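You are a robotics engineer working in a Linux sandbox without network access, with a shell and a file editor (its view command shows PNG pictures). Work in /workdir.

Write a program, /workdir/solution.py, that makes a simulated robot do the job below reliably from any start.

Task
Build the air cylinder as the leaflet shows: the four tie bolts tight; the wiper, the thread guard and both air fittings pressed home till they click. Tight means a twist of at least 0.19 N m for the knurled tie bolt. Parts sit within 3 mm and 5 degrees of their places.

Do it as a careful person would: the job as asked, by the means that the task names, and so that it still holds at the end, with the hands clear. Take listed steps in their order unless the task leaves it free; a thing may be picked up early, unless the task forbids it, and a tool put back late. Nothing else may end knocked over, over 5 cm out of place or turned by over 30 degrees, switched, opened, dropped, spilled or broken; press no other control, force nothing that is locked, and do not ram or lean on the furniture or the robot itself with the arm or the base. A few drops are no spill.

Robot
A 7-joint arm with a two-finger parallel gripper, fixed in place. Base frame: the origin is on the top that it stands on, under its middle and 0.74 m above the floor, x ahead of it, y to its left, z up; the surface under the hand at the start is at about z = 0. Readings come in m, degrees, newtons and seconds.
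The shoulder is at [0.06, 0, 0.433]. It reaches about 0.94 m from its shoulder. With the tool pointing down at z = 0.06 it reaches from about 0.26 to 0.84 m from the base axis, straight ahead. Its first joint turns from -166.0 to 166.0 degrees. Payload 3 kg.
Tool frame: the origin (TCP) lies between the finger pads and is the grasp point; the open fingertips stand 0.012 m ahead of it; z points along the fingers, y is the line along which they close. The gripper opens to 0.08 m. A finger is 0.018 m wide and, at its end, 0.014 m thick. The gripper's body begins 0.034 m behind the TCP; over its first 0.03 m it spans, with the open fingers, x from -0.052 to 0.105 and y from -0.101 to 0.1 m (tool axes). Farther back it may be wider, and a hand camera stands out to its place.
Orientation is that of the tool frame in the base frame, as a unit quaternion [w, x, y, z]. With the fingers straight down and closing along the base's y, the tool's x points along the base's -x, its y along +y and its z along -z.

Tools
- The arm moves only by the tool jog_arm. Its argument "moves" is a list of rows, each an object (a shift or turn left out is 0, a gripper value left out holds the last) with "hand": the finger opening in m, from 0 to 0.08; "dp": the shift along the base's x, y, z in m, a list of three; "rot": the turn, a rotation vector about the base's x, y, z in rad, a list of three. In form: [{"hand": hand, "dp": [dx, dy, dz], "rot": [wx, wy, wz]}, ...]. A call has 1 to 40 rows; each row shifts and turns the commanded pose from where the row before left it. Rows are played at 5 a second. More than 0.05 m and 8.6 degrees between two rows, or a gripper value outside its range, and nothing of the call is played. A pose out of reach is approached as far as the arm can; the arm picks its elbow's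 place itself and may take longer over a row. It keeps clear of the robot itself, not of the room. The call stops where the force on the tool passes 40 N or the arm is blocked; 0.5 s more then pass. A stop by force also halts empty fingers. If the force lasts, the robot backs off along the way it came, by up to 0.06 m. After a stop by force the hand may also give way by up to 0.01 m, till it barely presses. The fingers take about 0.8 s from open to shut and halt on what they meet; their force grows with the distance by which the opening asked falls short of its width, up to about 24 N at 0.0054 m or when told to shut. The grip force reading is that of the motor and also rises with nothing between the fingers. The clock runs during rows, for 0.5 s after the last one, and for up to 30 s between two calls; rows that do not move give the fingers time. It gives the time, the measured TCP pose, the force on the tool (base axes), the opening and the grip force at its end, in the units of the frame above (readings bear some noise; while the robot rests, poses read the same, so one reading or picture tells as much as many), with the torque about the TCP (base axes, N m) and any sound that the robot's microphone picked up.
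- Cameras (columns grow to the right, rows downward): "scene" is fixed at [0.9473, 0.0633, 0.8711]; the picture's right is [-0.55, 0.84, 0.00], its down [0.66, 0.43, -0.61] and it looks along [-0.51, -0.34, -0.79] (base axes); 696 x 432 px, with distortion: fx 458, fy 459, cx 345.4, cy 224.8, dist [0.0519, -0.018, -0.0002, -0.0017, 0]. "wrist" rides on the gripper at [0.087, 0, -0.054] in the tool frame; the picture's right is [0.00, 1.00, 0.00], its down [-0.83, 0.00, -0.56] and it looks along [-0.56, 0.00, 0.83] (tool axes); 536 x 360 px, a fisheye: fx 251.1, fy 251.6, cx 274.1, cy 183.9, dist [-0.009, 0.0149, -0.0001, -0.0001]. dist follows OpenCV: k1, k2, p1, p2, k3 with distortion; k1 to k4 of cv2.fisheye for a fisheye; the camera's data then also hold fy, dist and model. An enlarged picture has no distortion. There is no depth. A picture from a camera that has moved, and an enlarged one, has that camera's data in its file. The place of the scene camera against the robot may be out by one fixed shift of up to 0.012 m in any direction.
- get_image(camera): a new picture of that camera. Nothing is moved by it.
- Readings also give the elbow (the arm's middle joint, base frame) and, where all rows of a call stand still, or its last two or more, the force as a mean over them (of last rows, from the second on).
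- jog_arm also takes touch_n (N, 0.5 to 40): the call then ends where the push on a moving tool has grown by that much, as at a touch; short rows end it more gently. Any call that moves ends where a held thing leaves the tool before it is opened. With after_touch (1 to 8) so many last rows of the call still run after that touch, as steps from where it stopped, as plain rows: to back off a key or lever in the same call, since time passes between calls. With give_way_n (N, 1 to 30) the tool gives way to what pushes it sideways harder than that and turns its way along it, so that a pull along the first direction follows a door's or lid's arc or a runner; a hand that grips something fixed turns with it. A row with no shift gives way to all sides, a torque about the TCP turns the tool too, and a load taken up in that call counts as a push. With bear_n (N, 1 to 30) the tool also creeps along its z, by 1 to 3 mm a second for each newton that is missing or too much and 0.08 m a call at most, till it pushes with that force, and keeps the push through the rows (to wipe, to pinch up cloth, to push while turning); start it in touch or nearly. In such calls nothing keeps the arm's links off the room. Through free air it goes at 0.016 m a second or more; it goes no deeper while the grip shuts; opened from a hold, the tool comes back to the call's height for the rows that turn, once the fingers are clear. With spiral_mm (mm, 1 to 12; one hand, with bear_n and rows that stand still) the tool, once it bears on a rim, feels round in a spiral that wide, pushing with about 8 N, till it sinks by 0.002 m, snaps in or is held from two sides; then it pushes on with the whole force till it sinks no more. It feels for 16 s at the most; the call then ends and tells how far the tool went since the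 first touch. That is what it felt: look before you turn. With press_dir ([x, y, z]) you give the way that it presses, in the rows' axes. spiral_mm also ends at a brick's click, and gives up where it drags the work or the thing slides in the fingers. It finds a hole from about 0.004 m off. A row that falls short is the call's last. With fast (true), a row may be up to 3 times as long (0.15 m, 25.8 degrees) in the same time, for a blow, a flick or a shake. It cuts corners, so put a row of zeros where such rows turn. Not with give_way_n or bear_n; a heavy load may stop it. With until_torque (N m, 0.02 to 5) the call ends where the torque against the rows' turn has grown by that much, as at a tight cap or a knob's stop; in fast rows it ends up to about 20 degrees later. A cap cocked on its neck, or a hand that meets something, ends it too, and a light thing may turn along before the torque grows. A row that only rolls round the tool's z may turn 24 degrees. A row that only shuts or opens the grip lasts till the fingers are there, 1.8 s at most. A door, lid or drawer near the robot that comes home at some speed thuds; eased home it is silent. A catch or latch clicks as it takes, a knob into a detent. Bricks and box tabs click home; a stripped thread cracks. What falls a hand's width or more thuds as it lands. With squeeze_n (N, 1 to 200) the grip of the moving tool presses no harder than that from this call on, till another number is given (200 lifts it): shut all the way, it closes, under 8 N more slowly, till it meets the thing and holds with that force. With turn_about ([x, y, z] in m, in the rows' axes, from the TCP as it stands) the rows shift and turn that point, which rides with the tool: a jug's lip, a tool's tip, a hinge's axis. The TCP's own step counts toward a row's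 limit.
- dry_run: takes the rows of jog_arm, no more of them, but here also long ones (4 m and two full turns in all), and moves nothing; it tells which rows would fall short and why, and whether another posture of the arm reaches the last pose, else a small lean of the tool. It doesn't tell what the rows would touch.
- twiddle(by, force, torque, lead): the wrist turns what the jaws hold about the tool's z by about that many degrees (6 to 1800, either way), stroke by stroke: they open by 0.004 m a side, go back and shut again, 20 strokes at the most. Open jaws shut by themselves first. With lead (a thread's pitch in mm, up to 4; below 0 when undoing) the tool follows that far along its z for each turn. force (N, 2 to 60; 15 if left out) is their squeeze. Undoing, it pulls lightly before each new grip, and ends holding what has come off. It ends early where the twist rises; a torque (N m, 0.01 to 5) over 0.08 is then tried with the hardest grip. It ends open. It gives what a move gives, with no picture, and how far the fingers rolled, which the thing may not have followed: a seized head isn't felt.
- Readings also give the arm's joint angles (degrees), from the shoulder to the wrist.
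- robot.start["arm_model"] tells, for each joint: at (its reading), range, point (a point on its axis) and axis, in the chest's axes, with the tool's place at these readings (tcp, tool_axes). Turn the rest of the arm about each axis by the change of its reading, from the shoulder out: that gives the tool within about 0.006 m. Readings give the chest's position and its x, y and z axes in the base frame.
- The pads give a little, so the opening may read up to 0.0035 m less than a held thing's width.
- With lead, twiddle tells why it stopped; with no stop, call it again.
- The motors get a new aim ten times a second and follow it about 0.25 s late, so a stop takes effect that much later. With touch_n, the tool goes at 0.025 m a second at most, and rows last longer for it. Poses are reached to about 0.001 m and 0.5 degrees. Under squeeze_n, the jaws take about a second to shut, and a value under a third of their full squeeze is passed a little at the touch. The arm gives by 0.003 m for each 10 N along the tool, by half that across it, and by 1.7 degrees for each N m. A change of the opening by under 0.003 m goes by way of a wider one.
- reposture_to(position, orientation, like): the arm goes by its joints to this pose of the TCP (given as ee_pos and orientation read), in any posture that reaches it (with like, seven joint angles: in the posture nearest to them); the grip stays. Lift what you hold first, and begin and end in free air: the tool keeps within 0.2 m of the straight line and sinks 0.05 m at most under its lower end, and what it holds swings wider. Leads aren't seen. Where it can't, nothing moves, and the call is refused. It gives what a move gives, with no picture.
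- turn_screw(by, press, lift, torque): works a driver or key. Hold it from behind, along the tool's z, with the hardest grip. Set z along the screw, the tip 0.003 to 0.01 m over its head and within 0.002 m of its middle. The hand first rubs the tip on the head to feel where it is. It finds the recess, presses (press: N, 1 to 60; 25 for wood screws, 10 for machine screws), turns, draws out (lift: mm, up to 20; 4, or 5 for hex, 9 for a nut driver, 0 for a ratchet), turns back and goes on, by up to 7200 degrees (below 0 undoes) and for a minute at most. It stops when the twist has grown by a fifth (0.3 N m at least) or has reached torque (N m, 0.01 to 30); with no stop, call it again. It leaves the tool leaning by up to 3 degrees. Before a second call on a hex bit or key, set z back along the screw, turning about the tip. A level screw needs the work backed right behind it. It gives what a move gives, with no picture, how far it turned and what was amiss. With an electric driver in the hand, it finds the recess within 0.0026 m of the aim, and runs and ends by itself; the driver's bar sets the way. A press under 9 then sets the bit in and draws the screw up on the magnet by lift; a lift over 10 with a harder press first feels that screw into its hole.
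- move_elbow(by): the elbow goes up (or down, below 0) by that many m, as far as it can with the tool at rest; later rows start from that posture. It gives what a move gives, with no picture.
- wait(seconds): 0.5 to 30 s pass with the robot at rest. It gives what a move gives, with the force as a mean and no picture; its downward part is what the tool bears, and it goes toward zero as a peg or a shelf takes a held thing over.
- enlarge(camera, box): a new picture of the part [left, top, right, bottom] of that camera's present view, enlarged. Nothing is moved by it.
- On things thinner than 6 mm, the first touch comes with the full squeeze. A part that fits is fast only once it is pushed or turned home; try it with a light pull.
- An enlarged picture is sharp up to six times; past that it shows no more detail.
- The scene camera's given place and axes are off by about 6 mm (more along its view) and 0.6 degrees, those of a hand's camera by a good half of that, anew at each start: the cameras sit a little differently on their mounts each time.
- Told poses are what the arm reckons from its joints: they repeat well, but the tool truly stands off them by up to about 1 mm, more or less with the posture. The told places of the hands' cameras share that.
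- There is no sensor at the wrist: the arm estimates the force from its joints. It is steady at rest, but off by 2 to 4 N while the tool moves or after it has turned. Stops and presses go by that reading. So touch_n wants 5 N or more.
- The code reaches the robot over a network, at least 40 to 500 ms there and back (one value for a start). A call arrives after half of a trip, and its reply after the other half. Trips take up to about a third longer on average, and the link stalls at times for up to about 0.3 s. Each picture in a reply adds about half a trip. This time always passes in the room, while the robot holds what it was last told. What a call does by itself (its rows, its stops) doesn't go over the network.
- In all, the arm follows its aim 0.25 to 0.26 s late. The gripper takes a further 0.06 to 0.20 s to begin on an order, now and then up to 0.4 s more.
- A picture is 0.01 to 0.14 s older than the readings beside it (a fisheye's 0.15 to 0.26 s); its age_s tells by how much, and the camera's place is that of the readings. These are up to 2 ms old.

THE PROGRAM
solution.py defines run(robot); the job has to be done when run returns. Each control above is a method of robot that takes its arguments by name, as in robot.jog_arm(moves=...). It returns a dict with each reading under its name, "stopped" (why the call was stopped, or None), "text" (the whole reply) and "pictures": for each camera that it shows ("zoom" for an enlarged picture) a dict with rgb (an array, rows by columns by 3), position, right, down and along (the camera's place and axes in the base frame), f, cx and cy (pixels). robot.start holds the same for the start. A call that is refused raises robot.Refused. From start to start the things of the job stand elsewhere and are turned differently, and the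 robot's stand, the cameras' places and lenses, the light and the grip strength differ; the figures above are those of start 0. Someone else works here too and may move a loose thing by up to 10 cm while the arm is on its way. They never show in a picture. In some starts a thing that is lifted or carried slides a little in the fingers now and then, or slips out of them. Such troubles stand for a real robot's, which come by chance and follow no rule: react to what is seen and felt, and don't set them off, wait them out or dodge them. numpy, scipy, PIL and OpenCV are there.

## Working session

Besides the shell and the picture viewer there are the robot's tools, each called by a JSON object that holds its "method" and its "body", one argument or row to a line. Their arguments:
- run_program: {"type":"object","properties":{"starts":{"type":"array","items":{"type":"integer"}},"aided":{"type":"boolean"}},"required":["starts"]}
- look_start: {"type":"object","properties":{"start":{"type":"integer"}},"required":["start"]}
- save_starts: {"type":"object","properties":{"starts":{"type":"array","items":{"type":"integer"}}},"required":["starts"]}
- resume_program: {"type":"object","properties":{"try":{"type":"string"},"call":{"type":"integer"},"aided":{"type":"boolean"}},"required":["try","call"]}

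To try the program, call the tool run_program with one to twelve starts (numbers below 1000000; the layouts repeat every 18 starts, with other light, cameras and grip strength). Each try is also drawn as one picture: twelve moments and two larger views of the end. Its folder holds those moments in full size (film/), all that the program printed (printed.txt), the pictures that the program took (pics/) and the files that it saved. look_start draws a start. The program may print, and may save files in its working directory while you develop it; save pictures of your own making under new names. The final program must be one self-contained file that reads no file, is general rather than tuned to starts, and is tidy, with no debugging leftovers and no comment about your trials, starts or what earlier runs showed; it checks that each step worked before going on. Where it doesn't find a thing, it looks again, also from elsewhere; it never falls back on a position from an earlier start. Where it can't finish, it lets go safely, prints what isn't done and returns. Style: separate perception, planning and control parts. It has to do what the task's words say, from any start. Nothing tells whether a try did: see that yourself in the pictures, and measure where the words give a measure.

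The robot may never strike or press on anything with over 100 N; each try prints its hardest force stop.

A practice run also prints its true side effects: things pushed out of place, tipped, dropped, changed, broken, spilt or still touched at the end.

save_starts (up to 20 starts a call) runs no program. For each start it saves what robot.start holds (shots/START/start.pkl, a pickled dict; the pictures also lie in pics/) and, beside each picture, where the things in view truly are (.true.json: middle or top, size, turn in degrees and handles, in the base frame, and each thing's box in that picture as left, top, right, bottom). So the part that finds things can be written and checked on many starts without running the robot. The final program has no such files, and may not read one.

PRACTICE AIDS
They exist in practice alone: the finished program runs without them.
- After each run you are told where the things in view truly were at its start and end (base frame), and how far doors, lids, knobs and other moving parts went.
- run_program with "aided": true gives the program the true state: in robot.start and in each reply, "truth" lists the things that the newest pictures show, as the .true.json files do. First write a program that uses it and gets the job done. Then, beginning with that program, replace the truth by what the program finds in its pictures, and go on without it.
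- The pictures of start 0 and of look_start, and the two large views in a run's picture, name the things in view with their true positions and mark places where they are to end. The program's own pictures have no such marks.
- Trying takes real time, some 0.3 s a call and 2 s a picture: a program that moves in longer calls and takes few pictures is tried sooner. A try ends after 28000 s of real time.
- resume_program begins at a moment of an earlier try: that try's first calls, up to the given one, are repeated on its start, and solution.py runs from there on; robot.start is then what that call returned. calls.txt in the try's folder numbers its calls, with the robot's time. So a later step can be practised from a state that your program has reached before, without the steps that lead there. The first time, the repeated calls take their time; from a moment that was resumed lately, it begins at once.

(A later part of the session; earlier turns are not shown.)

```bash
cd /workdir && cat src/h_plan.py src/i_grasp.py src/k_arm.py
```

```text
@dataclass
class Stance:
    pose: np.ndarray
    joints: np.ndarray
    strain: float = 0.0  # how awkward and cramped it is


CONTORTED = 200  # the strain of a posture with the elbow far aside or the forearm rolled over


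def box_gap(points, boxes):
    """The least distance of points from boxes (n, 3, 2), by the axis along which it is widest."""
    gaps = np.maximum(boxes[:, None, :, 0] - points, points - boxes[:, None, :, 1])
    return float(gaps.max(-1).min(initial=1.0))


def box_corners(boxes):
    return np.array([corner for sides in boxes for corner in itertools.product(*sides)])


class Space:
    """The room that obstacles leave to the arm, for one opening of the hand and one load."""

    BODY = np.array([[(-22, 21), (-101, 101), (-46, -33)], [(-23, 26), (-102, 104), (-78, -46)],
                     [(-23, 35), (-102, 104), (-125, -78)], [(-52, -22), (-17, 17), (-82, -43)],
                     [(76, 98), (-14, 14), (-66, -45)], [(76, 110), (-14, 14), (-82, -55)],
                     [(26, 85), (-10, 10), (-98, -66)], [(-44, 46), (-44, 44), (-210, -100)],
                     [(-35, 35), (-90, 0), (-155, -112)]]) * MM
    BODY_CORNERS = box_corners(BODY)
    BODY_MARGIN = 0.003
    FREE_AIR = 0.02
    EASY_REACH = 0.5

    def __init__(self, kinematics, obstacles, opening, load=None, fold=180):
        """load is a shape and its pose in the tool's frame; postures with the elbow bent beyond fold come last."""
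        self.kinematics, self.obstacles, self.load, self.fold = kinematics, obstacles, load, fold
        self.points = np.vstack([apply(pose, shape.cloud) for shape, pose in obstacles])
        self.tree = spatial.cKDTree(self.points, balanced_tree=False)
        self.fingers = np.array([[(-wide, wide), sorted((side * opening / 2 / MM, side * (opening / 2 / MM + thick))), span]
                                 for wide, thick, span in ((9, 15, (-6, 12)), (10, 21, (-17, -6)), (11, 26, (-34, -17)))
                                 for side in (-1, 1)]) * MM
        if load:
            self.load_box = np.c_[load[0].low, load[0].high][None] * MM

    def stance(self, pose):
        """The least strained stance at pose in which the arm's links are clear, or None."""
        postures, best = self.kinematics.postures(pose), Stance(pose, None, 2.2 * CONTORTED)
        swivel, roll = np.abs(postures[:, [2, 4]].T)
        strains = swivel * (1 + swivel / 90) + roll / 3 + np.maximum(15 - self.kinematics.slack(postures), 0) ** 2
        strains += CONTORTED * ((swivel > 45) | (roll > np.clip(40 + 2 * postures[:, 5], 40, 135)))
        strains = np.maximum(strains, (2 * CONTORTED + strains / 20) * (postures[:, 3] > self.fold))
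        while strains.min(initial=best.strain) < best.strain:
            joints = postures[np.argmin(strains)]
            gap = self.arm_gap(joints) / MM
            strain = strains.min() + 3 * max(20 - gap, 0)
            if gap > 4 and strain < best.strain:
                best = Stance(pose, joints, strain)
            strains[np.abs(postures - joints).max(1) < 12] = np.inf
        return None if best.joints is None else best

    def beside(self, stance, shift):
        """The stance that a straight shift leads to, or None if it is out of reach or the links are not clear."""
        pose = shifted(stance.pose, shift)
        joints = self.kinematics.track(pose, stance.joints)
        if joints is None or self.arm_gap(joints) < min(self.arm_gap(stance.joints) - 4 * MM, 0):
            return None
        return Stance(pose, joints, stance.strain)

    def lowest(self, pose):
        corners = [self.BODY_CORNERS, box_corners(self.fingers[:2])]
        if self.load:
            corners.append(apply(self.load[1], box_corners(self.load_box)))
        return float(apply(pose, np.vstack(corners))[:, 2].min())

    def hand_gap(self, pose):
        """The clearance of the hand; its body has to keep farther off than its fingers."""
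        local = apply(inverse(pose), self.points)
        local = local[np.all(np.abs(local - (0.02, 0, -0.1)) < 0.18, axis=1)]
        gap = min(box_gap(local, self.BODY), apply(pose, self.BODY_CORNERS)[:, 2].min()) - self.BODY_MARGIN
        return min(gap, box_gap(local, self.fingers))

    def arm_gap(self, joints):
        tool, points, axes = self.kinematics.forward(joints)
        elbow, wrist = points[3], points[4]
        bulge = wrist + 0.075 * axes[5]
        links = ((elbow, wrist), (wrist, apply(tool, (0, 0, -0.207))), (wrist - 0.03 * axes[5], bulge),
                 (bulge, bulge + 0.2 * unit(elbow - wrist)), (elbow - 0.06 * axes[3], elbow + 0.06 * axes[3]),
                 (points[2], points[2] - 0.06 * axes[2]))
        spine = np.linspace(*np.swapaxes(links, 0, 1), 16)
        return min(wrist[2], bulge[2], self.tree.query(spine, distance_upper_bound=0.1)[0].min()) - 0.062

    def load_gap(self, pose):
        return box_gap(apply(inverse(pose @ self.load[1]), self.points), self.load_box) if self.load else 1.0

    def gap(self, stance):
        return min(self.hand_gap(stance.pose), self.arm_gap(stance.joints), self.load_gap(stance.pose))

    def line_is_clear(self, a, b):
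        """Whether a straight shift keeps its distance, or at least the distance that it starts with."""
        shift = b.pose[:3, 3] - a.pose[:3, 3]
        poses = [shifted(a.pose, share * shift) for share in np.linspace(0, 1, int(norm(shift) / 0.012) + 2)]
        for gap in (self.hand_gap, self.load_gap):
            least = min(gap(a.pose) - MM, 0.008)
            if any(gap(pose) < least for pose in poses[1:]):
                return False
        return True

    def swing_is_clear(self, a, b, floor, air):
        for joints in np.linspace(a, b, int(np.abs(b - a).max() / 4) + 3):
            pose = self.kinematics.forward(joints)[0]
            if self.lowest(pose) < floor - 0.015 or self.gap(Stance(pose, joints)) < air:
                return False
        return True

    def way_up(self, start, floor, air=FREE_AIR):
        """Stances, joined by straight lines, from start to where hand and load are above floor
        and have that much air round them."""
        rise = max(floor - self.lowest(start.pose), air + 0.004 - self.gap(start))
        if rise < 2 * MM:
            return [start]
        point = start.pose[:3, 3]
        bearing = self.kinematics.bearing(point) + (0 if self.kinematics.distance(point) < self.EASY_REACH else 180)
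        backward = tool_yaw(start.pose) + (180 if tool_pitch(start.pose) > 0 else 0)
        ways = [turn("z", way)[:, 0] for way in (*(bearing + swerve for swerve in (0, 35, -35, 70, -70)), backward)]
        options = [(0.0, rise + more, [(0.5, 0.5)]) for more in (0, 0.03, 0.06, 0.09)]
        options += [(length * way, rise, [(0.5, 0.5), (0.5, 0.08), (1, 0.3), (0, 0.4), (0, 0.8)])
                    for length in (0.02, 0.04, 0.07, 0.1, 0.14, 0.18, 0.23) for way in ways]
        for aside, lift, bends in options:
            top = self.beside(start, aside + lift * UP)
            for across, up in bends if top and self.gap(top) > air + 2 * MM else ():
                via = self.beside(start, across * aside + up * lift * UP)
                if via and self.line_is_clear(start, via) and self.line_is_clear(via, top):
                    return [start, top] if across == up else [start, via, top]
        return None

    def route(self, start, goals, floor, air):
        """For the first goal that has them: the way up from start, the joint angles by way of which
        the arm swings over, and the way down to that goal."""
        way_out = cache(lambda height: self.way_up(start, height, air))
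        for goal in goals:
            way_in = cache(lambda height: self.way_up(goal, height, air))
            for detour, height in itertools.product(((), (0,), (1,), (0, 1)), np.arange(floor, 0.3, 0.04)):
                up = way_out(height) or way_out(floor)
                down = up and way_in(floor) and (way_in(height) or way_in(floor))
                if not down:
                    break
                ends = up[-1].joints, down[-1].joints
                vias = [self.kinematics.upright(ends[end]) for end in detour]
                if all(self.swing_is_clear(a, b, floor, air) for a, b in itertools.pairwise([ends[0], *vias, ends[1]])):
                    return up, vias, down[::-1]
        return None

    def viewpoints(self, mount, point, distance, floor, joints, yaws=range(0, 360, 30), blockers=()):
        """Stances from which the camera sees point from that distance; first the handiest with no blocker in the way.
        They look down at a slant, since flat faces glare when they are seen square on."""
        options = []
        for yaw, pitch in itertools.product(yaws, (0, 15, 30)):
            sight = tool_pose((0, 0, 0), yaw, pitch + 20)[:3, 2]
            pose = tool_pose(point - distance * sight, yaw, pitch) @ frame(None, -mount[:3, 3])
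            stance = self.kinematics.distance(pose[:3, 3]) > 0.3 and self.stance(raised(pose, max(floor - self.lowest(pose), 0)))
            if stance and stance.strain < CONTORTED:
                eye = apply(stance.pose, mount[:3, 3])
                hidden = any(shape.hides(apply(inverse(at), eye), apply(inverse(at), [point]))[0] for shape, at in blockers)
                options.append(((hidden, effort(joints, stance.joints) + 4 * pitch), eye, stance))
        for _, eye, stance in sorted(options, key=lambda option: option[0]):
            if self.gap(stance) > self.FREE_AIR and not STAND.shape.hides(eye, np.array([point]))[0]:
                yield stance


def effort(a, b):
    return float(np.abs(a - b) @ (0.5, 0.5, 0.3, 0.3, 0.2, 0.2, 0.25))


PAD = np.array([(x, 0, z) for x in np.linspace(-9, 9, 19) for z in np.linspace(-5.5, 12, 18)]) * MM
PITCHES = (0, 10, -10, 18, -20, 25, 29, -30, 32, -38, -43, -48, -56)


def grasp_pose(step, pose, yaw, pitch):
    """The tool's pose, for about that yaw and pitch, with the pads' contact centred on the part's axis."""
    shape, (tips, top) = step.kind.shape, np.array(step.grip) * MM
    ground = apply(pose, shape.cloud)[:, 2].min() + 1.2 * MM
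    pose = nudged(pose, (0, 0, 0, 0, 0, np.radians(step.skew)), shape.middle)
    if tilt(pose) > 135:
        pose, tips, top = shape.flipped(pose), 1.5 * MM, shape.height - tips + 1.5 * MM
    axes, axis = tool_pose((0, 0, 0), yaw, pitch)[:3, :3], pose[:3, 2]
    axes = aligning(axes[:, 1], unit(axes[:, 1] - axis * (axis @ axes[:, 1]))) @ axes
    pad = PAD @ axes.T @ pose[:3, :3]
    contact = pad[pad[:, 2] <= pad[:, 2].min() + top - tips].mean(0) + step.overhang * MM * axes[:, 2] @ pose[:3, :3]
    tool = frame(axes, apply(pose, (-contact[0], -contact[1], tips - pad[:, 2].min())))
    return raised(tool, max(ground - apply(tool, PAD)[:, 2].min(), 0.0))


def is_lying(pose):
    return 30 < tilt(pose) < 150


def makeshifts(step):
    """Other ways to grip a part that lies on its side, good enough to move it to where there is more room."""
    shape, step = step.kind.shape, replace(step, pitches=(90, -90), overhang=0.0)
    height = shape.height / MM
    if height > 60:
        radii = np.arange(0, 40, 0.1)
        width = 2 * radii[shape.contains(np.c_[radii, 0 * radii, height / 2 + 0 * radii])].max()
        return [replace(step, width=width, grip=(tips, tips + 18)) for tips in (90, 62, 34) if tips < step.grip[0] - 20]
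    return [*(replace(step, skew=skew, width=height, grip=(height / 2 - 10, height / 2 + 10)) for skew in (90, 70, 110)),
            *(replace(step, skew=skew) for skew in (22, -22))]


def pitch_of(hold):
    """The pitch at which the hand holds the part upright."""
    return float(np.degrees(np.arctan2(-hold[0, 2], -hold[2, 2])))


def opening_for(step):
    return min(step.width * MM + 0.014, 0.08)


def lift_for(kind):
    """How far a part has to go straight up to come free of where it is laid out."""
    return 0.008 + (BLOCK.shape.height - kind.level if kind.sunk else 0.0)


def best_stances(space, poses, joints):
    """The stances for those (pose, cost) options that are in reach and clear, the best first."""
    stances = []
    for pose, cost in poses:
        gap = space.hand_gap(pose)
        stance = space.stance(pose) if gap > 0.3 * MM else None
        if stance:
            stance.strain += cost + max(16 - gap / MM, 0) ** 2
            stances.append(stance)
    return sorted(stances, key=lambda stance: stance.strain + effort(joints, stance.joints) / 2)


def grasps(space, step, pose, joints, pitches=PITCHES):
    """Stances that grip a part at pose; those with which it is best put in come first."""
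    if is_lying(pose):
        along = np.degrees(np.arctan2(pose[1, 2], pose[0, 2])) + step.skew
        yaws = [(along, 0), (along + 180, 0)]
    elif step.kind.symmetry:
        yaws = [(heading(pose) + yaw, abs(wrap(2 * yaw + 180))) for yaw in range(0, 360, 15)]
    else:
        yaws = [(yaw, 0) for yaw in range(0, 360, 10)]
    options = []
    for pitch, (yaw, cost) in itertools.product({*step.pitches, *pitches}, yaws):
        tool = grasp_pose(step, pose, yaw, pitch)
        misfits = wrap(pitch_of(step.kind.handier(inverse(tool) @ pose)) - np.array(step.pitches))
        options.append((tool, cost + min(7 * np.abs(misfits) + 25 * np.arange(len(misfits)))))
    return best_stances(space, options, joints)


def placings(space, kind, seat, hold, joints):
    """Stances that put a part, held at hold in the tool's frame, at seat; last of all those that only just fit."""
    facing = tool_yaw(seat @ inverse(hold)) - heading(seat)
    for spacing in (15, 3):
        spins = [0] if kind.symmetry else np.arange(0, 360, spacing) - facing
        yield from best_stances(space, [(seat @ frame(turn("z", spin)) @ inverse(hold), 0) for spin in spins], joints)


def free_spot(space, base, near):
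    """A point on the table, well within reach, that has room all round."""
    def merit(point):
        room = np.linalg.norm((space.points - point)[:, :2], axis=1).min()
        return min(room, 0.15) - 0.5 * max(abs(space.kinematics.distance(point) - 0.48) - 0.08, 0) - 0.03 * norm(point - near)

    grid = itertools.product(np.arange(-0.12, 0.25, 0.03), np.arange(-0.45, 0.46, 0.03), [0.0])
    return max(apply(base, list(grid)), key=merit)


def set_downs(space, kind, hold, spot, joints):
    """Stances that put a held part down at spot: upright if it stands well and the hand can
    hold it nearly so, or else on its side."""
    for wanted in (90,) if kind.sunk else (0, 90):
        options = []
        for yaw, pitch in itertools.product(range(0, 360, 30), range(-56, 41, 4)):
            tool = tool_pose(spot, yaw, pitch)
            misfit = abs(tilt(tool @ hold) - wanted)
            if misfit < (45 if wanted else 18):
                points = apply(tool @ hold, kind.shape.cloud)
                options.append((shifted(tool, spot - (*points.mean(0)[:2], points[:, 2].min())), 25 * misfit))
        yield from best_stances(space, options, joints)


def standoff(space, without, thing, grasp):
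    """The stance just before a grasp, from which the hand goes straight to it; None if there is no room.
    without is the space as it would be without the thing."""
    points = apply(thing.pose, thing.kind.shape.cloud) - grasp.pose[:3, 3]
    for back in (-grasp.pose[:3, 2], UP, unit(-grasp.pose[:3, 2] * (1, 1, 0.45))):
        between = np.abs(points @ np.cross(back, grasp.pose[:3, 1])) < 0.015
        stance = space.beside(grasp, back * (0.034 + (points[between] @ back).max(initial=0)))
        if stance and space.gap(stance) > 0 and without.line_is_clear(grasp, stance):
            return stance
    return None


# ======================================================================================
# Control
# ======================================================================================

class Setback(Exception):
    """A step did not go as planned."""


class Hindered(Setback):
    """The arm could not go where it was sent."""


class Slipped(Setback):
    """The held part has left the hand."""


class Arm:
    """The arm's moves and its last readings. Its joints stick a little, so moves are reckoned
    from the commanded pose (aim) and not from the measured one."""

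    STILL = {"rot": [0.0, 0.0, 0.0]}
    SHUT = 0.0025

    def __init__(self, robot):
        self.robot, self.kinematics = robot, Kinematics(robot.start)
        self.gripping, self.clicks = False, 0
        self.note(robot.start)

    def note(self, reply, aim=None, at_rest=False):
        """Takes in a reply. Returns why the call was stopped, or None."""
        self.reply, self.at_rest = reply, at_rest
        self.pose, self.joints, self.opening = tool_of(reply), np.array(reply["joint angles"]), reply["opening"]
        self.aim = self.pose if aim is None or reply["stopped"] else aim
        self.clicks += len(re.findall(r"^heard.*(?:click|snap)", reply["text"], re.MULTILINE))
        if self.gripping and self.opening < self.SHUT:
            self.gripping = False
            raise Slipped("it slipped out of the fingers")
        return reply["stopped"]

    @property
    def stance(self):
        return Stance(self.aim, self.joints)

    def rest(self):
        if not self.at_rest:
            self.note(self.robot.wait(seconds=0.5), self.aim, True)

    def path(self, poses, hand=None, **options):
        """Goes through the poses, five a second. Returns why it was stopped, or None."""
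        poses = [self.aim, *poses]
        rows = [{"dp": (b - a)[:3, 3].tolist(), "rot": to_rotvec(b[:3, :3] @ a[:3, :3].T).tolist()} for a, b in zip(poses, poses[1:])]
        if hand is not None:
            rows[0]["hand"] = float(hand)
        stopped = self.note(self.robot.jog_arm(moves=[*rows, self.STILL], **options), poses[-1], True)
        if stopped and "on the row's line" in stopped:
            way = unit(poses[-1][:3, 3] - poses[0][:3, 3])
            self.aim = shifted(poses[-1], way * (way @ (self.pose - poses[-1])[:3, 3]))
        return stopped

    def line(self, goal, speed=0.2, **options):
        """Moves straight to goal. Returns why it was stopped, or None."""
        change = np.r_[(goal - self.aim)[:3, 3], to_rotvec(goal[:3, :3] @ self.aim[:3, :3].T)]
        count = int(np.clip(np.ceil(max(norm(change[:3]) / (0.2 * speed), norm(change[3:]) / 0.1)), 1, 39))
        return self.path([nudged(self.aim, change * row / count) for row in range(1, count + 1)], **options)

    def move(self, goal, speed=0.2, **options):
        """Moves straight to goal through free air."""
        self.expect(goal, self.line(goal, min(speed, 0.12) if self.gripping else speed, **options))

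    def swing(self, stance):
        """Goes by the joints; a swing that is refused as too wide is made in halves."""
        orientation = np.roll(Rotation.from_matrix(stance.pose[:3, :3]).as_quat(), 1)
        try:
            reply = self.robot.reposture_to(
                position=stance.pose[:3, 3].tolist(), orientation=orientation.tolist(), like=stance.joints.tolist())
        except self.robot.Refused as refusal:
            if np.abs(stance.joints - self.joints).max() < 20:
                raise Hindered(f"the arm found no way ({refusal})") from None
            self.swing_to((self.joints + stance.joints) / 2)
            self.swing(stance)
        else:
            self.expect(stance.pose, self.note(reply, stance.pose))

    def swing_to(self, joints):
        self.swing(Stance(self.kinematics.forward(joints)[0], joints))

    def expect(self, pose, stopped):
        if stopped and "left the tool" in stopped:
            raise Slipped("it has left the fingers")
        if stopped or norm(pose[:3, 3] - self.pose[:3, 3]) > 0.012:
            self.aim = self.pose
            raise Hindered(f"the arm fell short ({stopped or 'out of reach'})")

    def lower(self, goal, rims):
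        """Sinks to goal till it touches, slowly where it passes rims (heights over goal)."""
        height, heights = self.aim[2, 3] - goal[2, 3], []
        while height > 0 or not heights:
            free = min((height - rim - 0.003 for rim in rims if height > rim - 0.0025), default=1.0)
            height = max(height - np.clip(free, 0.0015, 0.045), 0.0)
            heights.append(height)
        return self.path([raised(goal, height) for height in heights], touch_n=7)

    def press(self, depth, force):
        """Pushes straight down, slowly, by depth or till the push has grown by force."""
        return self.line(raised(self.aim, -depth), 0.005, touch_n=force)

    def open_hand(self, opening):
        self.gripping = False
        self.note(self.robot.jog_arm(moves=[{"hand": float(opening)}, self.STILL]), self.aim, True)

    def shut_hand(self):
        self.open_hand(0.0)
        self.gripping = self.opening >= self.SHUT

    def screw(self, angle, torque):
        """Turns the bolt between the fingers by angle at most, with the hardest grip, so that the pads do not
        slip before the twist is felt. Returns how far they turned, and the twist (N m) at which they
        stopped: 0 if the bolt still runs freely, None if something else stopped them."""
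        opening = self.opening
        stopped = self.note(self.robot.twiddle(by=float(angle), force=60, torque=torque, lead=BOLT_PITCH))
        rolled = self.reply.get("fingers rolled", 0.0)
        if self.opening < opening - 4 * MM:
            self.open_hand(opening)
        if not stopped:
            return rolled, 0.0
        if slip := re.search(r"at about ([\d.]+) N m", stopped):
            return rolled, float(slip[1])
        return rolled, torque if "twist" in stopped else None
```

```bash
cd /workdir && cat src/l_handler.py
```

```text
def favouring(items, test):
    """First the items that pass the test, then the others."""
    others = []
    for item in items:
        if test(item):
            yield item
        else:
            others.append(item)
    yield from others


def has_moved(before, after):
    return after is not None and (before is None or norm(after[:3, 3] - before[:3, 3]) > 0.012)


class Handler:
    """Travelling, looking, gripping and letting go."""

    CLEAR_HEIGHT = 0.205
    SCANT = 0.04, 0.006  # the least height and air of a route

    def __init__(self, robot):
        self.arm, self.camera, self.bench = Arm(robot), Camera(robot), Bench()
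        self.held, self.hold = None, None
        self.target, self.spoilt = self.arm.pose, []

    def space(self, *without, **options):
        load = (self.held.kind.shape, self.hold) if self.held else None
        return Space(self.arm.kinematics, self.bench.bodies(self.held, *without), self.arm.opening, load, **options)

    def is_unspoilt(self, stance):
        """Whether the stance differs from all those with which something has gone wrong."""
        return all(norm((stance.pose - pose)[:3, 3]) > 0.04 or angle_between(stance.pose, pose) > 22 for pose in self.spoilt)

    def set_out(self, space, stances, floor=None):
        """Goes to the top of the way down to the first stance that has a route; returns that way."""
        if not space.way_up(self.arm.stance, *self.SCANT):
            self.withdraw()
        goals, again = itertools.tee(itertools.islice(favouring(stances, self.is_unspoilt), 12))
        route = (space.route(self.arm.stance, goals, floor or self.bench.floor(self.held), Space.FREE_AIR)
                 or space.route(self.arm.stance, again, *self.SCANT))
        if route is None:
            return None
        up, vias, down = route
        self.follow(up)
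        self.target = down[-1].pose
        for joints in vias:
            self.arm.swing_to(joints)
        self.arm.swing(down[0])
        return down

    def follow(self, way):
        for stance in (way or ())[1:]:
            self.arm.move(stance.pose)
        return bool(way)

    def go_to(self, space, stances, floor=None):
        return self.follow(self.set_out(space, stances, floor))

    def withdraw(self):
        """Lifts the hand above all parts."""
        if not self.follow(self.space().way_up(self.arm.stance, self.CLEAR_HEIGHT)):
            self.arm.line(self.arm.aim @ frame(None, (0, 0, -0.04)), touch_n=10)

    def ready_hand(self, step):
        if abs(self.arm.opening - opening_for(step)) > 2 * MM:
            self.withdraw()
            self.arm.open_hand(opening_for(step))

    def look(self, point, radius):
        self.arm.rest()
        view = self.camera.take(self.arm.pose, self.arm.opening, point, radius)
        if self.held:
            self.held.pose = view.tool @ self.hold
        return view

    def visit(self, point, distance, floor=None, **options):
        space, floor = self.space(), floor or self.bench.floor()
        return self.go_to(space, space.viewpoints(self.camera.mount, point, distance, floor, self.arm.joints, **options), floor)

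    def find_base(self):
        """Looks down from where the hand is, and then round about."""
        above = at_height(self.arm.pose, 0.42)
        self.arm.line(above)
        bearing = self.arm.kinematics.bearing(above[:3, 3])
        for yaw, pitch in ((0, -15), (0, 10), (90, 10), (180, 10), (-90, 10)):
            stance = self.space().stance(tool_pose(above[:3, 3], bearing + yaw, pitch))
            if stance:
                self.arm.swing(stance)
                if self.bench.find_base(self.look(apply(stance.pose, (-0.07, 0, 0.4)), 0.32)):
                    return
        raise Setback("the base was not found")

    def calibrate(self):
        """Learns the camera's mount and the base's pose from views of the base from all sides."""
        base, sightings = self.bench.base, []
        bearing = self.arm.kinematics.bearing(base.middle)
        for yaw, distance in ((-90, 0.24), (0, 0.24), (90, 0.24), (180, 0.24), (135, 0.34), (-45, 0.34),
                              (45, 0.28), (150, 0.28), (-70, 0.28)):
            if self.visit(base.middle, distance, yaws=[bearing + yaw]):
                view = self.look(base.middle, 0.085)
                guesses = [slide(view, BASE.shape, raised(base.pose, z * MM), 0.018) for z in (-6, -2, 2, 6)]
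                fit = fit_base(view, max(guesses, key=lambda guess: guess.support).pose)
                if fit.support > 0.5:
                    sightings.append((view, fit.pose))
            if len(sightings) == 6:
                break
        if len(sightings) < 3:
            raise Setback("the base was not seen clearly enough to calibrate the camera")
        pose, spread = self.camera.calibrate(sightings)
        dbg('calibrated', len(sightings), spread / MM, pose[:3, 3] / MM, heading(pose))
        self.bench.set_base(pose)
        if spread > MM:
            raise Setback("the views of the base disagree")

    def find_leaflet(self):
        for yaw in (180, 160, 200):
            middle = self.bench.leaflet.middle
            if self.visit(middle, 0.42, 0.28, yaws=[heading(self.bench.base.pose) + yaw]):
                if self.bench.find_leaflet(self.look(middle, 0.35)):
                    return

    def overviews(self):
        """Yields wide views that cover the bench between them."""
        kinematics = self.arm.kinematics
        for x, y in ((-0.09, 0), (-0.09, 0.32), (0.16, 0.32), (0.16, 0), (0.16, -0.32), (-0.09, -0.32)):
            point = apply(self.bench.base.pose, (x, y, 0))
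            point += max(0.27 - kinematics.distance(point), 0) * turn("z", kinematics.bearing(point))[:, 0]
            if self.visit(point, 0.5, 0.25):
                yield self.look(point, 0.26)

    def views_round(self, point, distance, radius, blockers=()):
        """Yields views of a point from two sides."""
        yaws = np.arange(0, 360, 30)
        for _ in range(2):
            if any(self.visit(point, distance + more, yaws=yaws, blockers=blockers) for more in (0, 0.07, 0.14, 0.21)):
                yaws = tool_yaw(self.arm.aim) + np.arange(90, 271, 30)
                yield self.look(point, radius)

    def seek(self, thing):
        """Looks for a thing round where it last was, and then all over the bench."""
        nearby = self.views_round(thing.middle * (1, 1, 0.5), 0.36, 0.17) if thing.pose is not None else ()
        best = Fit(None)
        for view in itertools.chain(nearby, self.overviews()):
            self.bench.notice(view)
            if thing.support:
                return
            for fit in self.bench.search_astray(view, thing)[:1] if thing.astray else ():
                dbg('candidate', fit.support, fit.evidence, tilt(fit.pose))
                best = max(best, self.pinpoint(thing, view, fit), key=lambda fit: fit.support)
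            if best.support > SURE_FIT:
                break
        if best.support < FAIR_FIT:
            thing.astray = True
            raise Setback("it was not found")
        thing.pose, thing.support = best.pose, best.support

    def pinpoint(self, thing, wide, guess):
        """Makes out from close by whether a thing that is astray lies where a wide view suggests, and how."""
        shape, others = thing.kind.shape, self.bench.bodies(thing)
        views = [*self.views_round(apply(guess.pose, shape.middle), 0.24, shape.reach + 0.03, others), wide, wide][:2]
        fits = [triangulate(pair, shape, fit.pose, others) for pair in (views, views[::-1])
                for fit in (guess, *self.bench.search_astray(pair[0], thing)[:2])]
        dbg('pinpoint', guess.pose[:3, 3] / MM, [(round(tilt(fit.pose)), round(float(fit.support), 2), round(fit.evidence)) for fit in fits])
        return max(fits, key=lambda fit: fit.evidence)

    def approach(self, step, thing, way):
        """Looks whether anything has been moved, and then follows the way down to close before
        the thing. Returns the pose at which to grip."""
        before = [part.pose for part in self.bench.parts]
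        self.bench.notice(self.look(thing.middle, 0.2))
        if not thing.support or any(has_moved(pose, part.pose) for pose, part in zip(before, self.bench.parts)):
            raise Setback("something has been moved")
        self.follow(way)
        fit = self.bench.fit(self.look(thing.middle, thing.kind.shape.reach + 0.008), thing, thing.pose, 0.005)
        dbg('close look', fit.support, (fit.pose - thing.pose)[:3, 3] / MM, tilt(fit.pose), 'pitch', tool_pitch(self.arm.aim))
        if fit.support < 0.4:
            thing.support = 0.0
            self.spoilt.append(self.target)
            raise Setback("it is not where it was seen")
        aim = self.arm.aim
        planned, grasp = (grasp_pose(step, pose, tool_yaw(aim), tool_pitch(aim)) for pose in (thing.pose, fit.pose))
        thing.pose = fit.pose
        self.arm.move(shifted(grasp, 0.8 * (aim - planned)[:3, 3]))
        return grasp

    def grip(self, step, thing, grasp):
        """Grips the thing and lifts it free."""
        arm = self.arm
        thing.support = 0.0
        arm.move(grasp, touch_n=8)
        arm.shut_hand()
        if not -4.5 < arm.opening / MM - step.width < 1.5:
            arm.open_hand(opening_for(step))
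            raise Setback("the fingers did not close on it")
        hold = inverse(arm.pose) @ thing.pose
        hold[1, 3] -= apply(hold, (0, 0, np.mean(step.grip) * MM))[1]
        self.held, self.hold = thing, thing.kind.handier(hold)
        arm.move(raised(arm.aim, lift_for(thing.kind)), 0.06)
        if thing.astray:
            self.withdraw()
            self.measure_hold(swivel=96)

    def measure_hold(self, swivel=18):
        """Looks how the part sits between the fingers."""
        shape = self.held.kind.shape
        view = self.look(apply(self.arm.pose @ self.hold, shape.middle), shape.reach * (1 + swivel / 180))
        fit = fit_held(view, shape, self.hold, self.bench.bodies(self.held), swivel)
        pose = fit_thread(view, fit.pose) if self.held.kind is BOLT else fit.pose
        dbg('hold', fit.support, *([(inverse(view.tool) @ pose - self.hold)[:3, 3] / MM, pitch_of(inverse(view.tool) @ pose)] if pose is not None else ['NO THREAD']))
        if fit.support > 0.4 and pose is not None:
            self.hold, self.held.pose = inverse(view.tool) @ pose, pose

    def let_go(self):
        self.arm.open_hand(min(self.arm.opening + 0.007, 0.08))
        self.lose()

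    def lose(self):
        """Notes that the part has left the hand, and has yet to be seen again."""
        self.held.pose, self.held.support, self.held.astray = self.arm.pose @ self.hold, 0.0, True
        self.held = None

    def set_down(self):
        """Puts the held part down on a free patch of the table."""
        space = self.space()
        spot = free_spot(space, self.bench.base.pose, self.arm.pose[:3, 3])
        stances = set_downs(space, self.held.kind, self.hold, spot, self.arm.joints)
        if not self.go_to(space, filter(None, (space.beside(low, 0.015 * UP) for low in stances))):
            raise Setback("there is no way to put it down")
        self.arm.lower(raised(self.arm.aim, -0.018), [0.003])
        dbg('set down', spot / MM, tilt(self.arm.pose @ self.hold))
        thing, known = self.held, not self.held.astray
        self.let_go()
        if known and tilt(thing.pose) < 5 and not thing.kind.level:
            thing.pose = frame(turn("z", heading(thing.pose)), thing.pose[:3, 3] * (1, 1, 0))
            thing.support, thing.astray = FAIR_FIT, False
```

```bash
cd /workdir && cat src/m_job.py; cat dev/dbg.py dev/mk.sh dev/lib.py
```

```text
# ======================================================================================
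# The job
# ======================================================================================

class Job(Handler):
    """The steps of the leaflet, each checked and, where it went wrong, tried again."""

    ATTEMPTS = 12
    NUDGES = np.array([(0, 0, 0), (0, 0, 0), (1.2, 0, 0), (-1.2, 0, 0), (0, 1.2, 0), (0, -1.2, 0)]) * MM
    TIGHT, TORQUE = 0.19, 0.25
    STEADY_FOLD = 168  # with the elbow bent farther, the hand sways as it turns

    def __init__(self, robot):
        super().__init__(robot)
        self.tightened = False

    def seat_of(self, step, mate=None):
        mate = self.bench.thing(step.mate).pose if mate is None else mate
        return mate @ frame(turn("z", step.yaw), np.array(step.seat) * MM)

    def hover_of(self, step):
        """The height over its seat from which a part is lowered."""
        rod = self.bench.thing(ROD)
        if not rod.loose and step.seat[:2] == (0, 0):
            return rod.pose[2, 3] + ROD.shape.height + 0.014 - self.seat_of(step)[2, 3]
        return (step.gates[0] + step.headroom) * MM

    def hovers(self, step, thing, hold):
        """Stances from which a part that is held like that can be lowered into its place."""
        space = Space(self.arm.kinematics, self.bench.bodies(thing), step.width * MM + 0.006)
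        lowest = (step.release + step.slack / 2) * MM
        for stance in placings(space, step.kind, raised(self.seat_of(step), lowest), hold, self.arm.joints):
            hover = space.beside(stance, (self.hover_of(step) - lowest) * UP)
            if hover and space.hand_gap(hover.pose) > min(space.hand_gap(stance.pose) - 0.5 * MM, 0):
                yield hover

    def sight_seat(self, step):
        """The seat as it appears from the arm's present posture."""
        mate = self.bench.thing(step.mate)
        view = self.look(mate.middle, mate.kind.shape.reach)
        freedom = freedom_of((0.001, 0.001, 0.0005), (0, 0, 0.5 if mate.kind.symmetry else 0))
        fit = refine([view], mate.kind.shape, mate.pose, freedom, self.bench.bodies(mate), windows=(4, 3, 2, 1.5, 1))
        dbg('mate', fit.support, fit.share, (fit.pose - mate.pose)[:3, 3] / MM, wrap(heading(fit.pose) - heading(mate.pose)))
        return self.seat_of(step, fit.pose if fit.support > FAIR_FIT else None)

    def pick_ups(self, step, thing, *without):
        """Stances just before a grasp of the part; first those with which it is best taken and put in."""
        space, emptied = (Space(self.arm.kinematics, self.bench.bodies(*without, *more), opening_for(step)) for more in ((), (thing,)))
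        strains = {}

        def hold_of(grasp):
            return step.kind.handier(inverse(grasp.pose) @ thing.pose)

        def whole_strain(grasp):
            key = round(pitch_of(hold_of(grasp))), round(tool_yaw(grasp.pose)) * bool(step.kind.symmetry)
            if key not in strains:
                strains[key] = next((hover.strain for hover in self.hovers(step, thing, hold_of(grasp))), 5 * CONTORTED)
            return grasp.strain + effort(self.arm.joints, grasp.joints) / 2 + strains[key]

        for grasp in sorted(grasps(emptied, step, thing.pose, self.arm.joints), key=whole_strain):
            laden = Space(self.arm.kinematics, self.bench.bodies(thing, *without), step.width * MM, (step.kind.shape, hold_of(grasp)))
            before, after = standoff(space, emptied, thing, grasp), laden.beside(grasp, lift_for(step.kind) * UP)
            if before and after and space.way_up(before, self.bench.floor()) and laden.way_up(after, self.bench.floor(thing)):
                yield before

    def pick_up(self, step, thing):
        """Picks the part up. Tells whether there was a way to."""
        self.ready_hand(step)
        way = self.set_out(self.space(), self.pick_ups(step, thing))
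        if way:
            self.grip(step, thing, self.approach(step, thing, way))
        return bool(way)

    def fetch(self, step, thing):
        """Picks the part up, if need be with a makeshift grip; or else another one that stands in the way."""
        if not thing.support:
            self.seek(thing)
        if any(self.pick_up(way, thing) for way in [step, *makeshifts(step) * is_lying(thing.pose)]):
            return
        others = [(way, other) for way, other in zip(STEPS, self.bench.parts) if other.loose and other.support and other is not thing]
        for way, other in sorted(others, key=lambda pair: norm(pair[1].middle - thing.middle) + pair[1].kind.sunk):
            if any(self.pick_ups(step, thing, other)) and self.pick_up(way, other):
                return
        thing.support = 0.0
        raise Setback("it is out of the hand's reach")

    def insert(self, step, thing):
        """Lowers the held part into its place; where it catches, lifts it and aims anew."""
        arm, hover = self.arm, self.hover_of(step)
        for nudge in self.NUDGES:
            self.measure_hold()
            seat = self.sight_seat(step)
            if not thing.kind.symmetry:
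                seat = frame(aligning(thing.pose[:3, 2], UP) @ thing.pose[:3, :3], seat[:3, 3])
            goal = shifted(seat @ inverse(self.hold), turn("z", tool_yaw(arm.aim)) @ nudge)
            arm.move(raised(goal, hover - 0.004), 0.05)
            if self.sink(step, goal):
                return
            dbg('CAUGHT')
            arm.move(raised(goal, hover), 0.04)
        raise Hindered("it did not go in")

    def sink(self, step, goal):
        """Lowers the hand toward goal. Tells whether the part got deep enough and, if it should, clicked."""
        arm, clicks, bottom = self.arm, self.arm.clicks, (step.release or -4) * MM

        def is_deep():
            dbg('down', (arm.pose - goal)[:3, 3] / MM)
            return (arm.pose - goal)[2, 3] < (step.gates[-1] - 3 if step.clicks else step.release + step.slack) * MM

        for _ in range(len(step.gates) + 1):
            arm.lower(raised(goal, bottom), np.array([*step.gates, step.release]) * MM - bottom)
            if is_deep() or arm.press(0.008, 13):
                break
        if not is_deep():
            return False
        for force in (12, 20, 30) if step.clicks else ():
            arm.press(0.012, force)
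            dbg('pressed', force, (arm.pose - goal)[:3, 3] / MM, arm.clicks - clicks)
            if arm.clicks > clicks:
                break
        return arm.clicks > clicks or not step.clicks

    def inspect(self, step, thing, proud=0.0, reach=0.005):
        """Looks for a part on the axis of its seat, within reach of standing that proud.
        Returns how far it does stand proud, or None if it is not seen there."""
        seat, shape, others = self.seat_of(step), thing.kind.shape, self.bench.bodies(thing)
        expected, top = raised(seat, proud), min(shape.height, 0.05)
        view = self.look(apply(expected, (*shape.middle[:2], shape.height - top / 2)), np.hypot(shape.radius, top / 2) + reach + 0.003)
        freedom = freedom_of((0.0002, 0.0002, 0.003), (0, 0, 1 if thing.kind.symmetry else 0))
        guess = slide(view, shape, expected, reach, np.array([UP, view.tool[:3, 1] * MM / reach]), others)
        fit = refine([view], shape, guess.pose, freedom, others, prior=expected)
        dbg('seated', fit.support, fit.share, (fit.pose - seat)[:3, 3] / MM, fit.pose[2, 3] / MM, wrap(heading(fit.pose) - heading(seat)))
        if fit.support < (0.3 if thing.kind is BOLT else 0.4):
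            return None
        thing.pose, thing.support = fit.pose, fit.support
        return (fit.pose - seat)[2, 3]

    def is_seated(self, step, thing):
        """Looks from where the hand is and, in doubt, from two more sides."""
        proud = self.inspect(step, thing)
        for yaws in (range(0, 180, 30), range(180, 360, 30)):
            if (proud is None or proud > 2.5 * MM) and self.visit(apply(self.seat_of(step), thing.kind.shape.middle), 0.2, yaws=yaws):
                proud = self.inspect(step, thing, 0.008, 0.012)
        return proud is not None and proud <= 2.5 * MM

    def tamp(self, step):
        """Pats a part that was dropped into the base's pocket with the fingertips, so that it falls flat."""
        arm, spot = self.arm, apply(self.bench.base.pose, (0, 0, BASE.shape.height + PAD[:, 2].max()))
        self.withdraw()
        arm.open_hand(2 * (step.kind.face[0] - 7) * MM)
        yaw, space = tool_yaw(arm.aim), self.space(self.bench.thing(step.kind))
        for aside in (90, 0):
            poses = [(tool_pose(spot + 0.025 * UP, yaw + aside + half_turn), 0) for half_turn in (0, 180)]
            if self.go_to(space, best_stances(space, poses, arm.joints)):
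                arm.lower(raised(arm.aim, -0.026), [0.001, 0.006])

    def fit_part(self, step, thing):
        """One attempt to bring a part into its place."""
        if not self.held:
            self.fetch(step, thing)
        if self.held is not thing:
            self.set_down()
            raise Setback("another part had to be put out of the way")
        if len(self.spoilt) % 3 == 2 or not self.go_to(self.space(), self.hovers(step, thing, self.hold)):
            self.set_down()
            raise Hindered("it needs a new grip")
        clicks = self.arm.clicks
        try:
            self.insert(step, thing)
            self.let_go()
        except Slipped:
            self.lose()
            self.arm.open_hand(0.02)
        if step.clicks:
            if self.arm.clicks == clicks:
                raise Setback("it has not clicked")
            thing.pose, thing.support = self.seat_of(step), CLEAR_FIT
        elif not self.is_seated(step, thing):
            if step.kind not in (STOP, SEAL):
                raise Setback("it does not sit in its place")
            self.tamp(step)
            if not self.is_seated(step, thing):
                raise Setback("it does not lie flat in its place")
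        thing.pose, thing.loose = at_height(thing.pose, self.seat_of(step)[2, 3]), False

    def turn_bolt(self, step, bolt, upto):
        """Turns a bolt on till it has run upto mm down its thread, or till it is tight.
        Returns how far it was turned, and the twist at which it stopped or else 0."""
        arm, turned, twist = self.arm, 0.0, 0.0
        self.ready_hand(step)
        space, without = self.space(), self.space(bolt, fold=self.STEADY_FOLD)
        stances = grasps(without, step, bolt.pose, arm.joints, pitches=[0])
        if not self.go_to(space, filter(None, (standoff(space, without, bolt, stance) for stance in stances))):
            raise Setback("a bolt is out of the hand's reach")
        seat = self.sight_seat(step)
        angle = (upto - bolt.run) / BOLT_PITCH * 360
        while twist == 0 and turned < angle - 10:
            arm.move(grasp_pose(step, raised(seat, -BOLT_SINK * bolt.run * MM), tool_yaw(arm.aim), 0), touch_n=8)
            rolled, twist = arm.screw(min(angle - turned, 1800), self.TORQUE)
            turned, bolt.run = turned + max(rolled, 30), min(bolt.run + rolled / 360 * BOLT_PITCH, BOLT_TRAVEL)
            bolt.pose = raised(seat, -BOLT_SINK * bolt.run * MM)
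            dbg('turned', rolled, bolt.run, twist)
        off_the_stop = frame(turn("z", -10 * (arm.joints[6] > 0)))
        arm.move(at_height(arm.aim, self.CLEAR_HEIGHT + 0.013) @ off_the_stop)
        if twist is None:
            raise Hindered("the hand was stopped while turning it")
        return turned, twist

    def tighten(self):
        """Brings two opposite bolts down together, so that the head stays level, then the other two;
        and since each bolt eases its neighbours, goes round till none of them gives any more."""
        bolts = [(step, thing) for step, thing in zip(STEPS, self.bench.parts) if step.kind is BOLT]
        for (step, bolt), short in zip(bolts, (0.3, 0.1)):
            self.persist("running a tie bolt down", self.turn_bolt, step, bolt, BOLT_TRAVEL - short)
        for _ in range(4):
            if max(self.persist("tightening a tie bolt", self.tighten_bolt, step, bolt) for step, bolt in bolts) < 60:
                break
        self.tightened = True

    def tighten_bolt(self, step, bolt):
        """A bolt is tight when it takes the twist and has come all the way down. Returns how far it was turned."""
        turned, twist = self.turn_bolt(step, bolt, 2 * BOLT_TRAVEL)
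        proud = self.inspect(step, bolt, -BOLT_TRAVEL * MM / 2)
        if proud is not None:
            bolt.run = np.clip(-proud / MM / BOLT_SINK, 0, BOLT_TRAVEL)
        if twist < self.TIGHT or bolt.run < BOLT_TRAVEL - 2:
            raise Hindered("it is not tight yet")
        return turned

    def prepare(self):
        self.find_base()
        self.calibrate()
        self.find_leaflet()
        for view in self.overviews():
            self.bench.notice(view, 0.8)

    def persist(self, name, action, *arguments):
        """Repeats an action till it goes through without a setback."""
        self.spoilt = []
        for attempt in range(1, self.ATTEMPTS + 1):
            try:
                return action(*arguments)
            except Setback as setback:
                dbg('SETBACK', setback)
                print(f"{name}: {setback}")
                if isinstance(setback, Hindered):
                    self.spoilt.append(self.target)
                if self.held and not self.arm.gripping:
                    self.lose()
                self.bench.settle()
                if attempt == self.ATTEMPTS:
                    raise

    def do(self, index):
        step, thing = STEPS[index], self.bench.parts[index]
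        if step.kind is BUSH:
            self.tighten()
            dbg('=====', 'bush proper')
        self.persist(thing.kind.name, self.fit_part, step, thing)

    def stand_clear(self):
        """Puts down whatever is still held, and takes the hand away."""
        if self.held:
            self.set_down()
        self.withdraw()

    def run(self):
        done = 0
        try:
            self.persist("looking round", self.prepare)
            while done < len(STEPS):
                self.do(done)
                done += 1
            print("The cylinder is built.")
        except Setback:
            left = [step.kind.name for step in STEPS[done:]]
            print("Not fitted:", ", ".join(left) + ("; the tie bolts are not all tight." if not self.tightened else "."))
        with contextlib.suppress(Setback):
            self.persist("standing clear", self.stand_clear)


def run(robot):
    Job(robot).run()

# ---------------- development wrapper ----------------
import pickle as _pickle, traceback as _tb
_STD={'clock','ee_pos','orientation','contact_force','mean force','moment','opening','grip_force','joint angles','elbow',"joints allow a turn about the tool's z of",'chest position','chest axes'}
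_LOG=[]; _VIEWS={}; _N=[0]; _FITS=[]; _MISC={}
np.set_printoptions(suppress=True,linewidth=200,precision=2)
def dbg(*a): _LOG.append('    '+' '.join(str(x) for x in a))
class _Spy:
    def __init__(s,r): s._r=r; s.start=r.start; s.Refused=r.Refused
    def __getattr__(s,name):
        f=getattr(s._r,name)
        def call(**kw):
            _N[0]+=1
            try: r=f(**kw)
            except s.Refused as e:
                _LOG.append(f'{_N[0]} {name} REFUSED {e}'); raise
            o={k:v for k,v in kw.items() if k not in('moves','position','orientation','like','camera')}
            if 'moves' in kw:
                o['n']=len(kw['moves']); o['dp']=(sum(np.array(m.get('dp',[0,0,0.])) for m in kw['moves'])*1000).round(1).tolist()
                for m in kw['moves']:
                    if 'hand' in m: o['hand']=round(m['hand']*1000,1)
            line=f'{_N[0]} {name} '+' '.join(f'{k}={v}' for k,v in o.items())
            if 'ee_pos' in r:
                line+=f" -> t={r['clock']} p={(np.array(r['ee_pos'])*1000).round(1).tolist()} F={r['contact_force']} w={r['opening']*1000:.1f} g={r['grip_force']}"+(f" M={r['moment']}" if _MISC.get('M') else '')+(f" q={np.round(r['joint angles']).astype(int).tolist()}" if name in('reposture_to','twiddle') else '')
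                ex=[l for l in r['text'].splitlines() if l.split(':')[0] not in _STD and not l.startswith('truth')]
                if r.get('stopped'): line+=f" STOPPED<{r['stopped']}>"
                if ex: line+=' | '+' | '.join(ex)
            if 'truth' in r: _MISC.setdefault('truth',{})[_N[0]]=r['truth']
            _LOG.append(line); return r
        return call
_take=Camera.take
def _t(s,*a,**k):
    v=_take(s,*a,**k); v.n=_N[0]; _VIEWS[v.n]=dict(tool=v.tool,mount=s.mount,opening=a[1]); _MISC['mount']=s.mount; return v
Camera.take=_t
_refine=refine
_NAMES={id(v.shape):k for k,v in list(globals().items()) if isinstance(v,Kind)}
def refine(views,shape,pose,*a,**k):
    f=_refine(views,shape,pose,*a,**k); _FITS.append((views[0].n,_NAMES.get(id(shape)),f.pose,f.support,f.share)); return f
_run=run
def run(robot):
    try: _run(_Spy(robot))
    except Exception: print(_tb.format_exc()[-1500:]); _LOG.append(_tb.format_exc())
    finally:
        open('log.txt','w').write('\n'.join(_LOG)+'\n'); _pickle.dump(dict(views=_VIEWS,fits=_FITS,**_MISC),open('dbg.pkl','wb'))
def _snap(j):
    return dict(n=_N[0],things=[(t.pose,t.support,t.loose) for t in j.bench.things],more=[(t.astray,t.run) for t in j.bench.things],colour=j.bench.table_colour,
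                camera={k:v for k,v in j.camera.__dict__.items() if k!='robot'},kin=dict(j.arm.kinematics.__dict__),
                arm={k:v for k,v in j.arm.__dict__.items() if k not in('robot','kinematics','reply')})
def _restore(robot,S):
    j=Job.__new__(Job); j.bench=Bench(); j.held=j.hold=None
    for t,(p,s,l) in zip(j.bench.things,S['things']): t.pose,t.support,t.loose=p,s,l
    j.bench.table_colour=S['colour']; j.spoilt=[]; j.tightened=False; j.target=np.eye(4)
    for t,m in zip(j.bench.things,S.get('more',())): t.astray,t.run=m
    j.camera=Camera.__new__(Camera); j.camera.__dict__.update(S['camera'],robot=robot)
    j.arm=Arm.__new__(Arm); j.arm.__dict__.update(S['arm'],robot=robot,kinematics=Kinematics.__new__(Kinematics)); j.arm.kinematics.__dict__.update(S['kin'])
    _N[0]=S['n']; return j
_do=Job.do
def _d(j,i):
    dbg('=====',STEPS[i].kind.name,i); _MISC.setdefault('snap',{})[i]=_pickle.dumps(_snap(j)); _do(j,i)
Job.do=_d
#!/bin/sh
cd /workdir && cat src/*.py "$@" dev/dbg.py > solution.py && python3 -B -c "import solution" && echo built
import sys,glob,pickle,json,time
sys.path.insert(0,'/workdir/dev')
from mont import mont
import base as B
for f in sorted(glob.glob('/workdir/src/*.py')): exec(compile(open(f).read(),f,'exec'))
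np.set_printoptions(suppress=True,linewidth=200,precision=4)
def told(p):
    U,_,V=np.linalg.svd(np.array([p['right'],p['down'],p['along']],float).T)
    return frame(U@V,p['position'])
def overlay(view,items,scale=2,flip=True):
    im=(255*(np.clip(view.rgb[...,::-1],0,255)/255.)**.75).astype(np.uint8)
    im=cv2.resize(im,None,fx=scale,fy=scale,interpolation=cv2.INTER_CUBIC)
    for it in items:
        shape,pose=it[:2]
        t=Trace(view,shape,pose,it[2] if len(it)>2 else (),100)
        if not len(t.points): continue
        _,px,_=t.lay_out(pose)
        for (u,v),w in zip((px+.5)*scale-.5,t.weights):
            cv2.circle(im,(int(round(u)),int(round(v))),1,(0,0,255) if w>.5 else (0,255,255),-1)
    return np.ascontiguousarray(im[::-1,::-1]) if flip else im
def loadpic(path):
    p=json.load(open(path[:-4]+'.json')); p['rgb']=cv2.imread(path)[...,::-1]; return p
def tune(mk,P,obs,freedom,steps=(.4,.2,.1),keys=None,rounds=1,pivot=(0,0,0)):
    """obs: list of [view,pose]; coordinate scan of the dims"""
    def score(S):
        tot=w=0
        for v,p in obs:
            t=Trace(v,S,p,(),150)
            if len(t.points)<5: continue
            tot+=t.match(p,1.0)[3]@t.weights; w+=t.weights.sum()
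        return tot/w
    P=dict(P)
    for st in steps:
        for k in (keys or P):
            c=[P[k]+st*i for i in range(-3,4)]; sc=[]
            for x in c:
                try: sc.append(score(mk({**P,k:x})))
                except Exception as e: sc.append(0)
            P[k]=round(c[int(np.argmax(sc))],2)
        S=mk(P)
        for o in obs: o[1]=refine([o[0]],S,o[1],freedom,pivot=pivot).pose
        print(st,round(score(S),3),P,flush=True)
    return P
def load(run):
    D=pickle.load(open(f'/workdir/runs/{run}/dbg.pkl','rb'))
    import os
    files=sorted(glob.glob(f'/workdir/runs/{run}/pics/*_zoom.png'),key=lambda f:int(os.path.basename(f).split('_')[0])); files=dict(zip(D['views'],files))
    def view(n):
        d=D['views'][n]; v=View(loadpic(files[n]),d['tool'],d['mount'],fingers_of(d['tool'],d['opening'])); v.n=n; return v
    return D,view
def label(im,t): cv2.putText(im,str(t),(4,20),0,.6,(0,0,0),4); cv2.putText(im,str(t),(4,20),0,.6,(255,255,255),1); return im
KINDS={'barrel seal':SEAL,'yellow end stop':STOP,'cylinder barrel':BARREL,'piston rod':ROD,'sensor ring':SENSOR_RING,'stroke spacer':SPACER,'bumper ring':BUMPER,'cylinder head':HEAD,'bronze rod bush':BUSH,'knurled tie bolt':BOLT,'rod wiper':WIPER,'red thread guard':GUARD,'green air fitting':GREEN_FITTING,'yellow air fitting':YELLOW_FITTING}
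def truth_of(D):
    T={}
    for n,l in D['truth'].items():
        for t in (l['things'] if isinstance(l,dict) else l): T[(t['name'],tuple(t['centre']))]=t
    return list(T.values())
def tpose(t):
    p=frame(turn('z',t['yaw']),(*t['centre'][:2],t['foot_top_z'][0]))
    return p@frame(None,(-.018,0,0)) if 'head' in t['name'] else p
```

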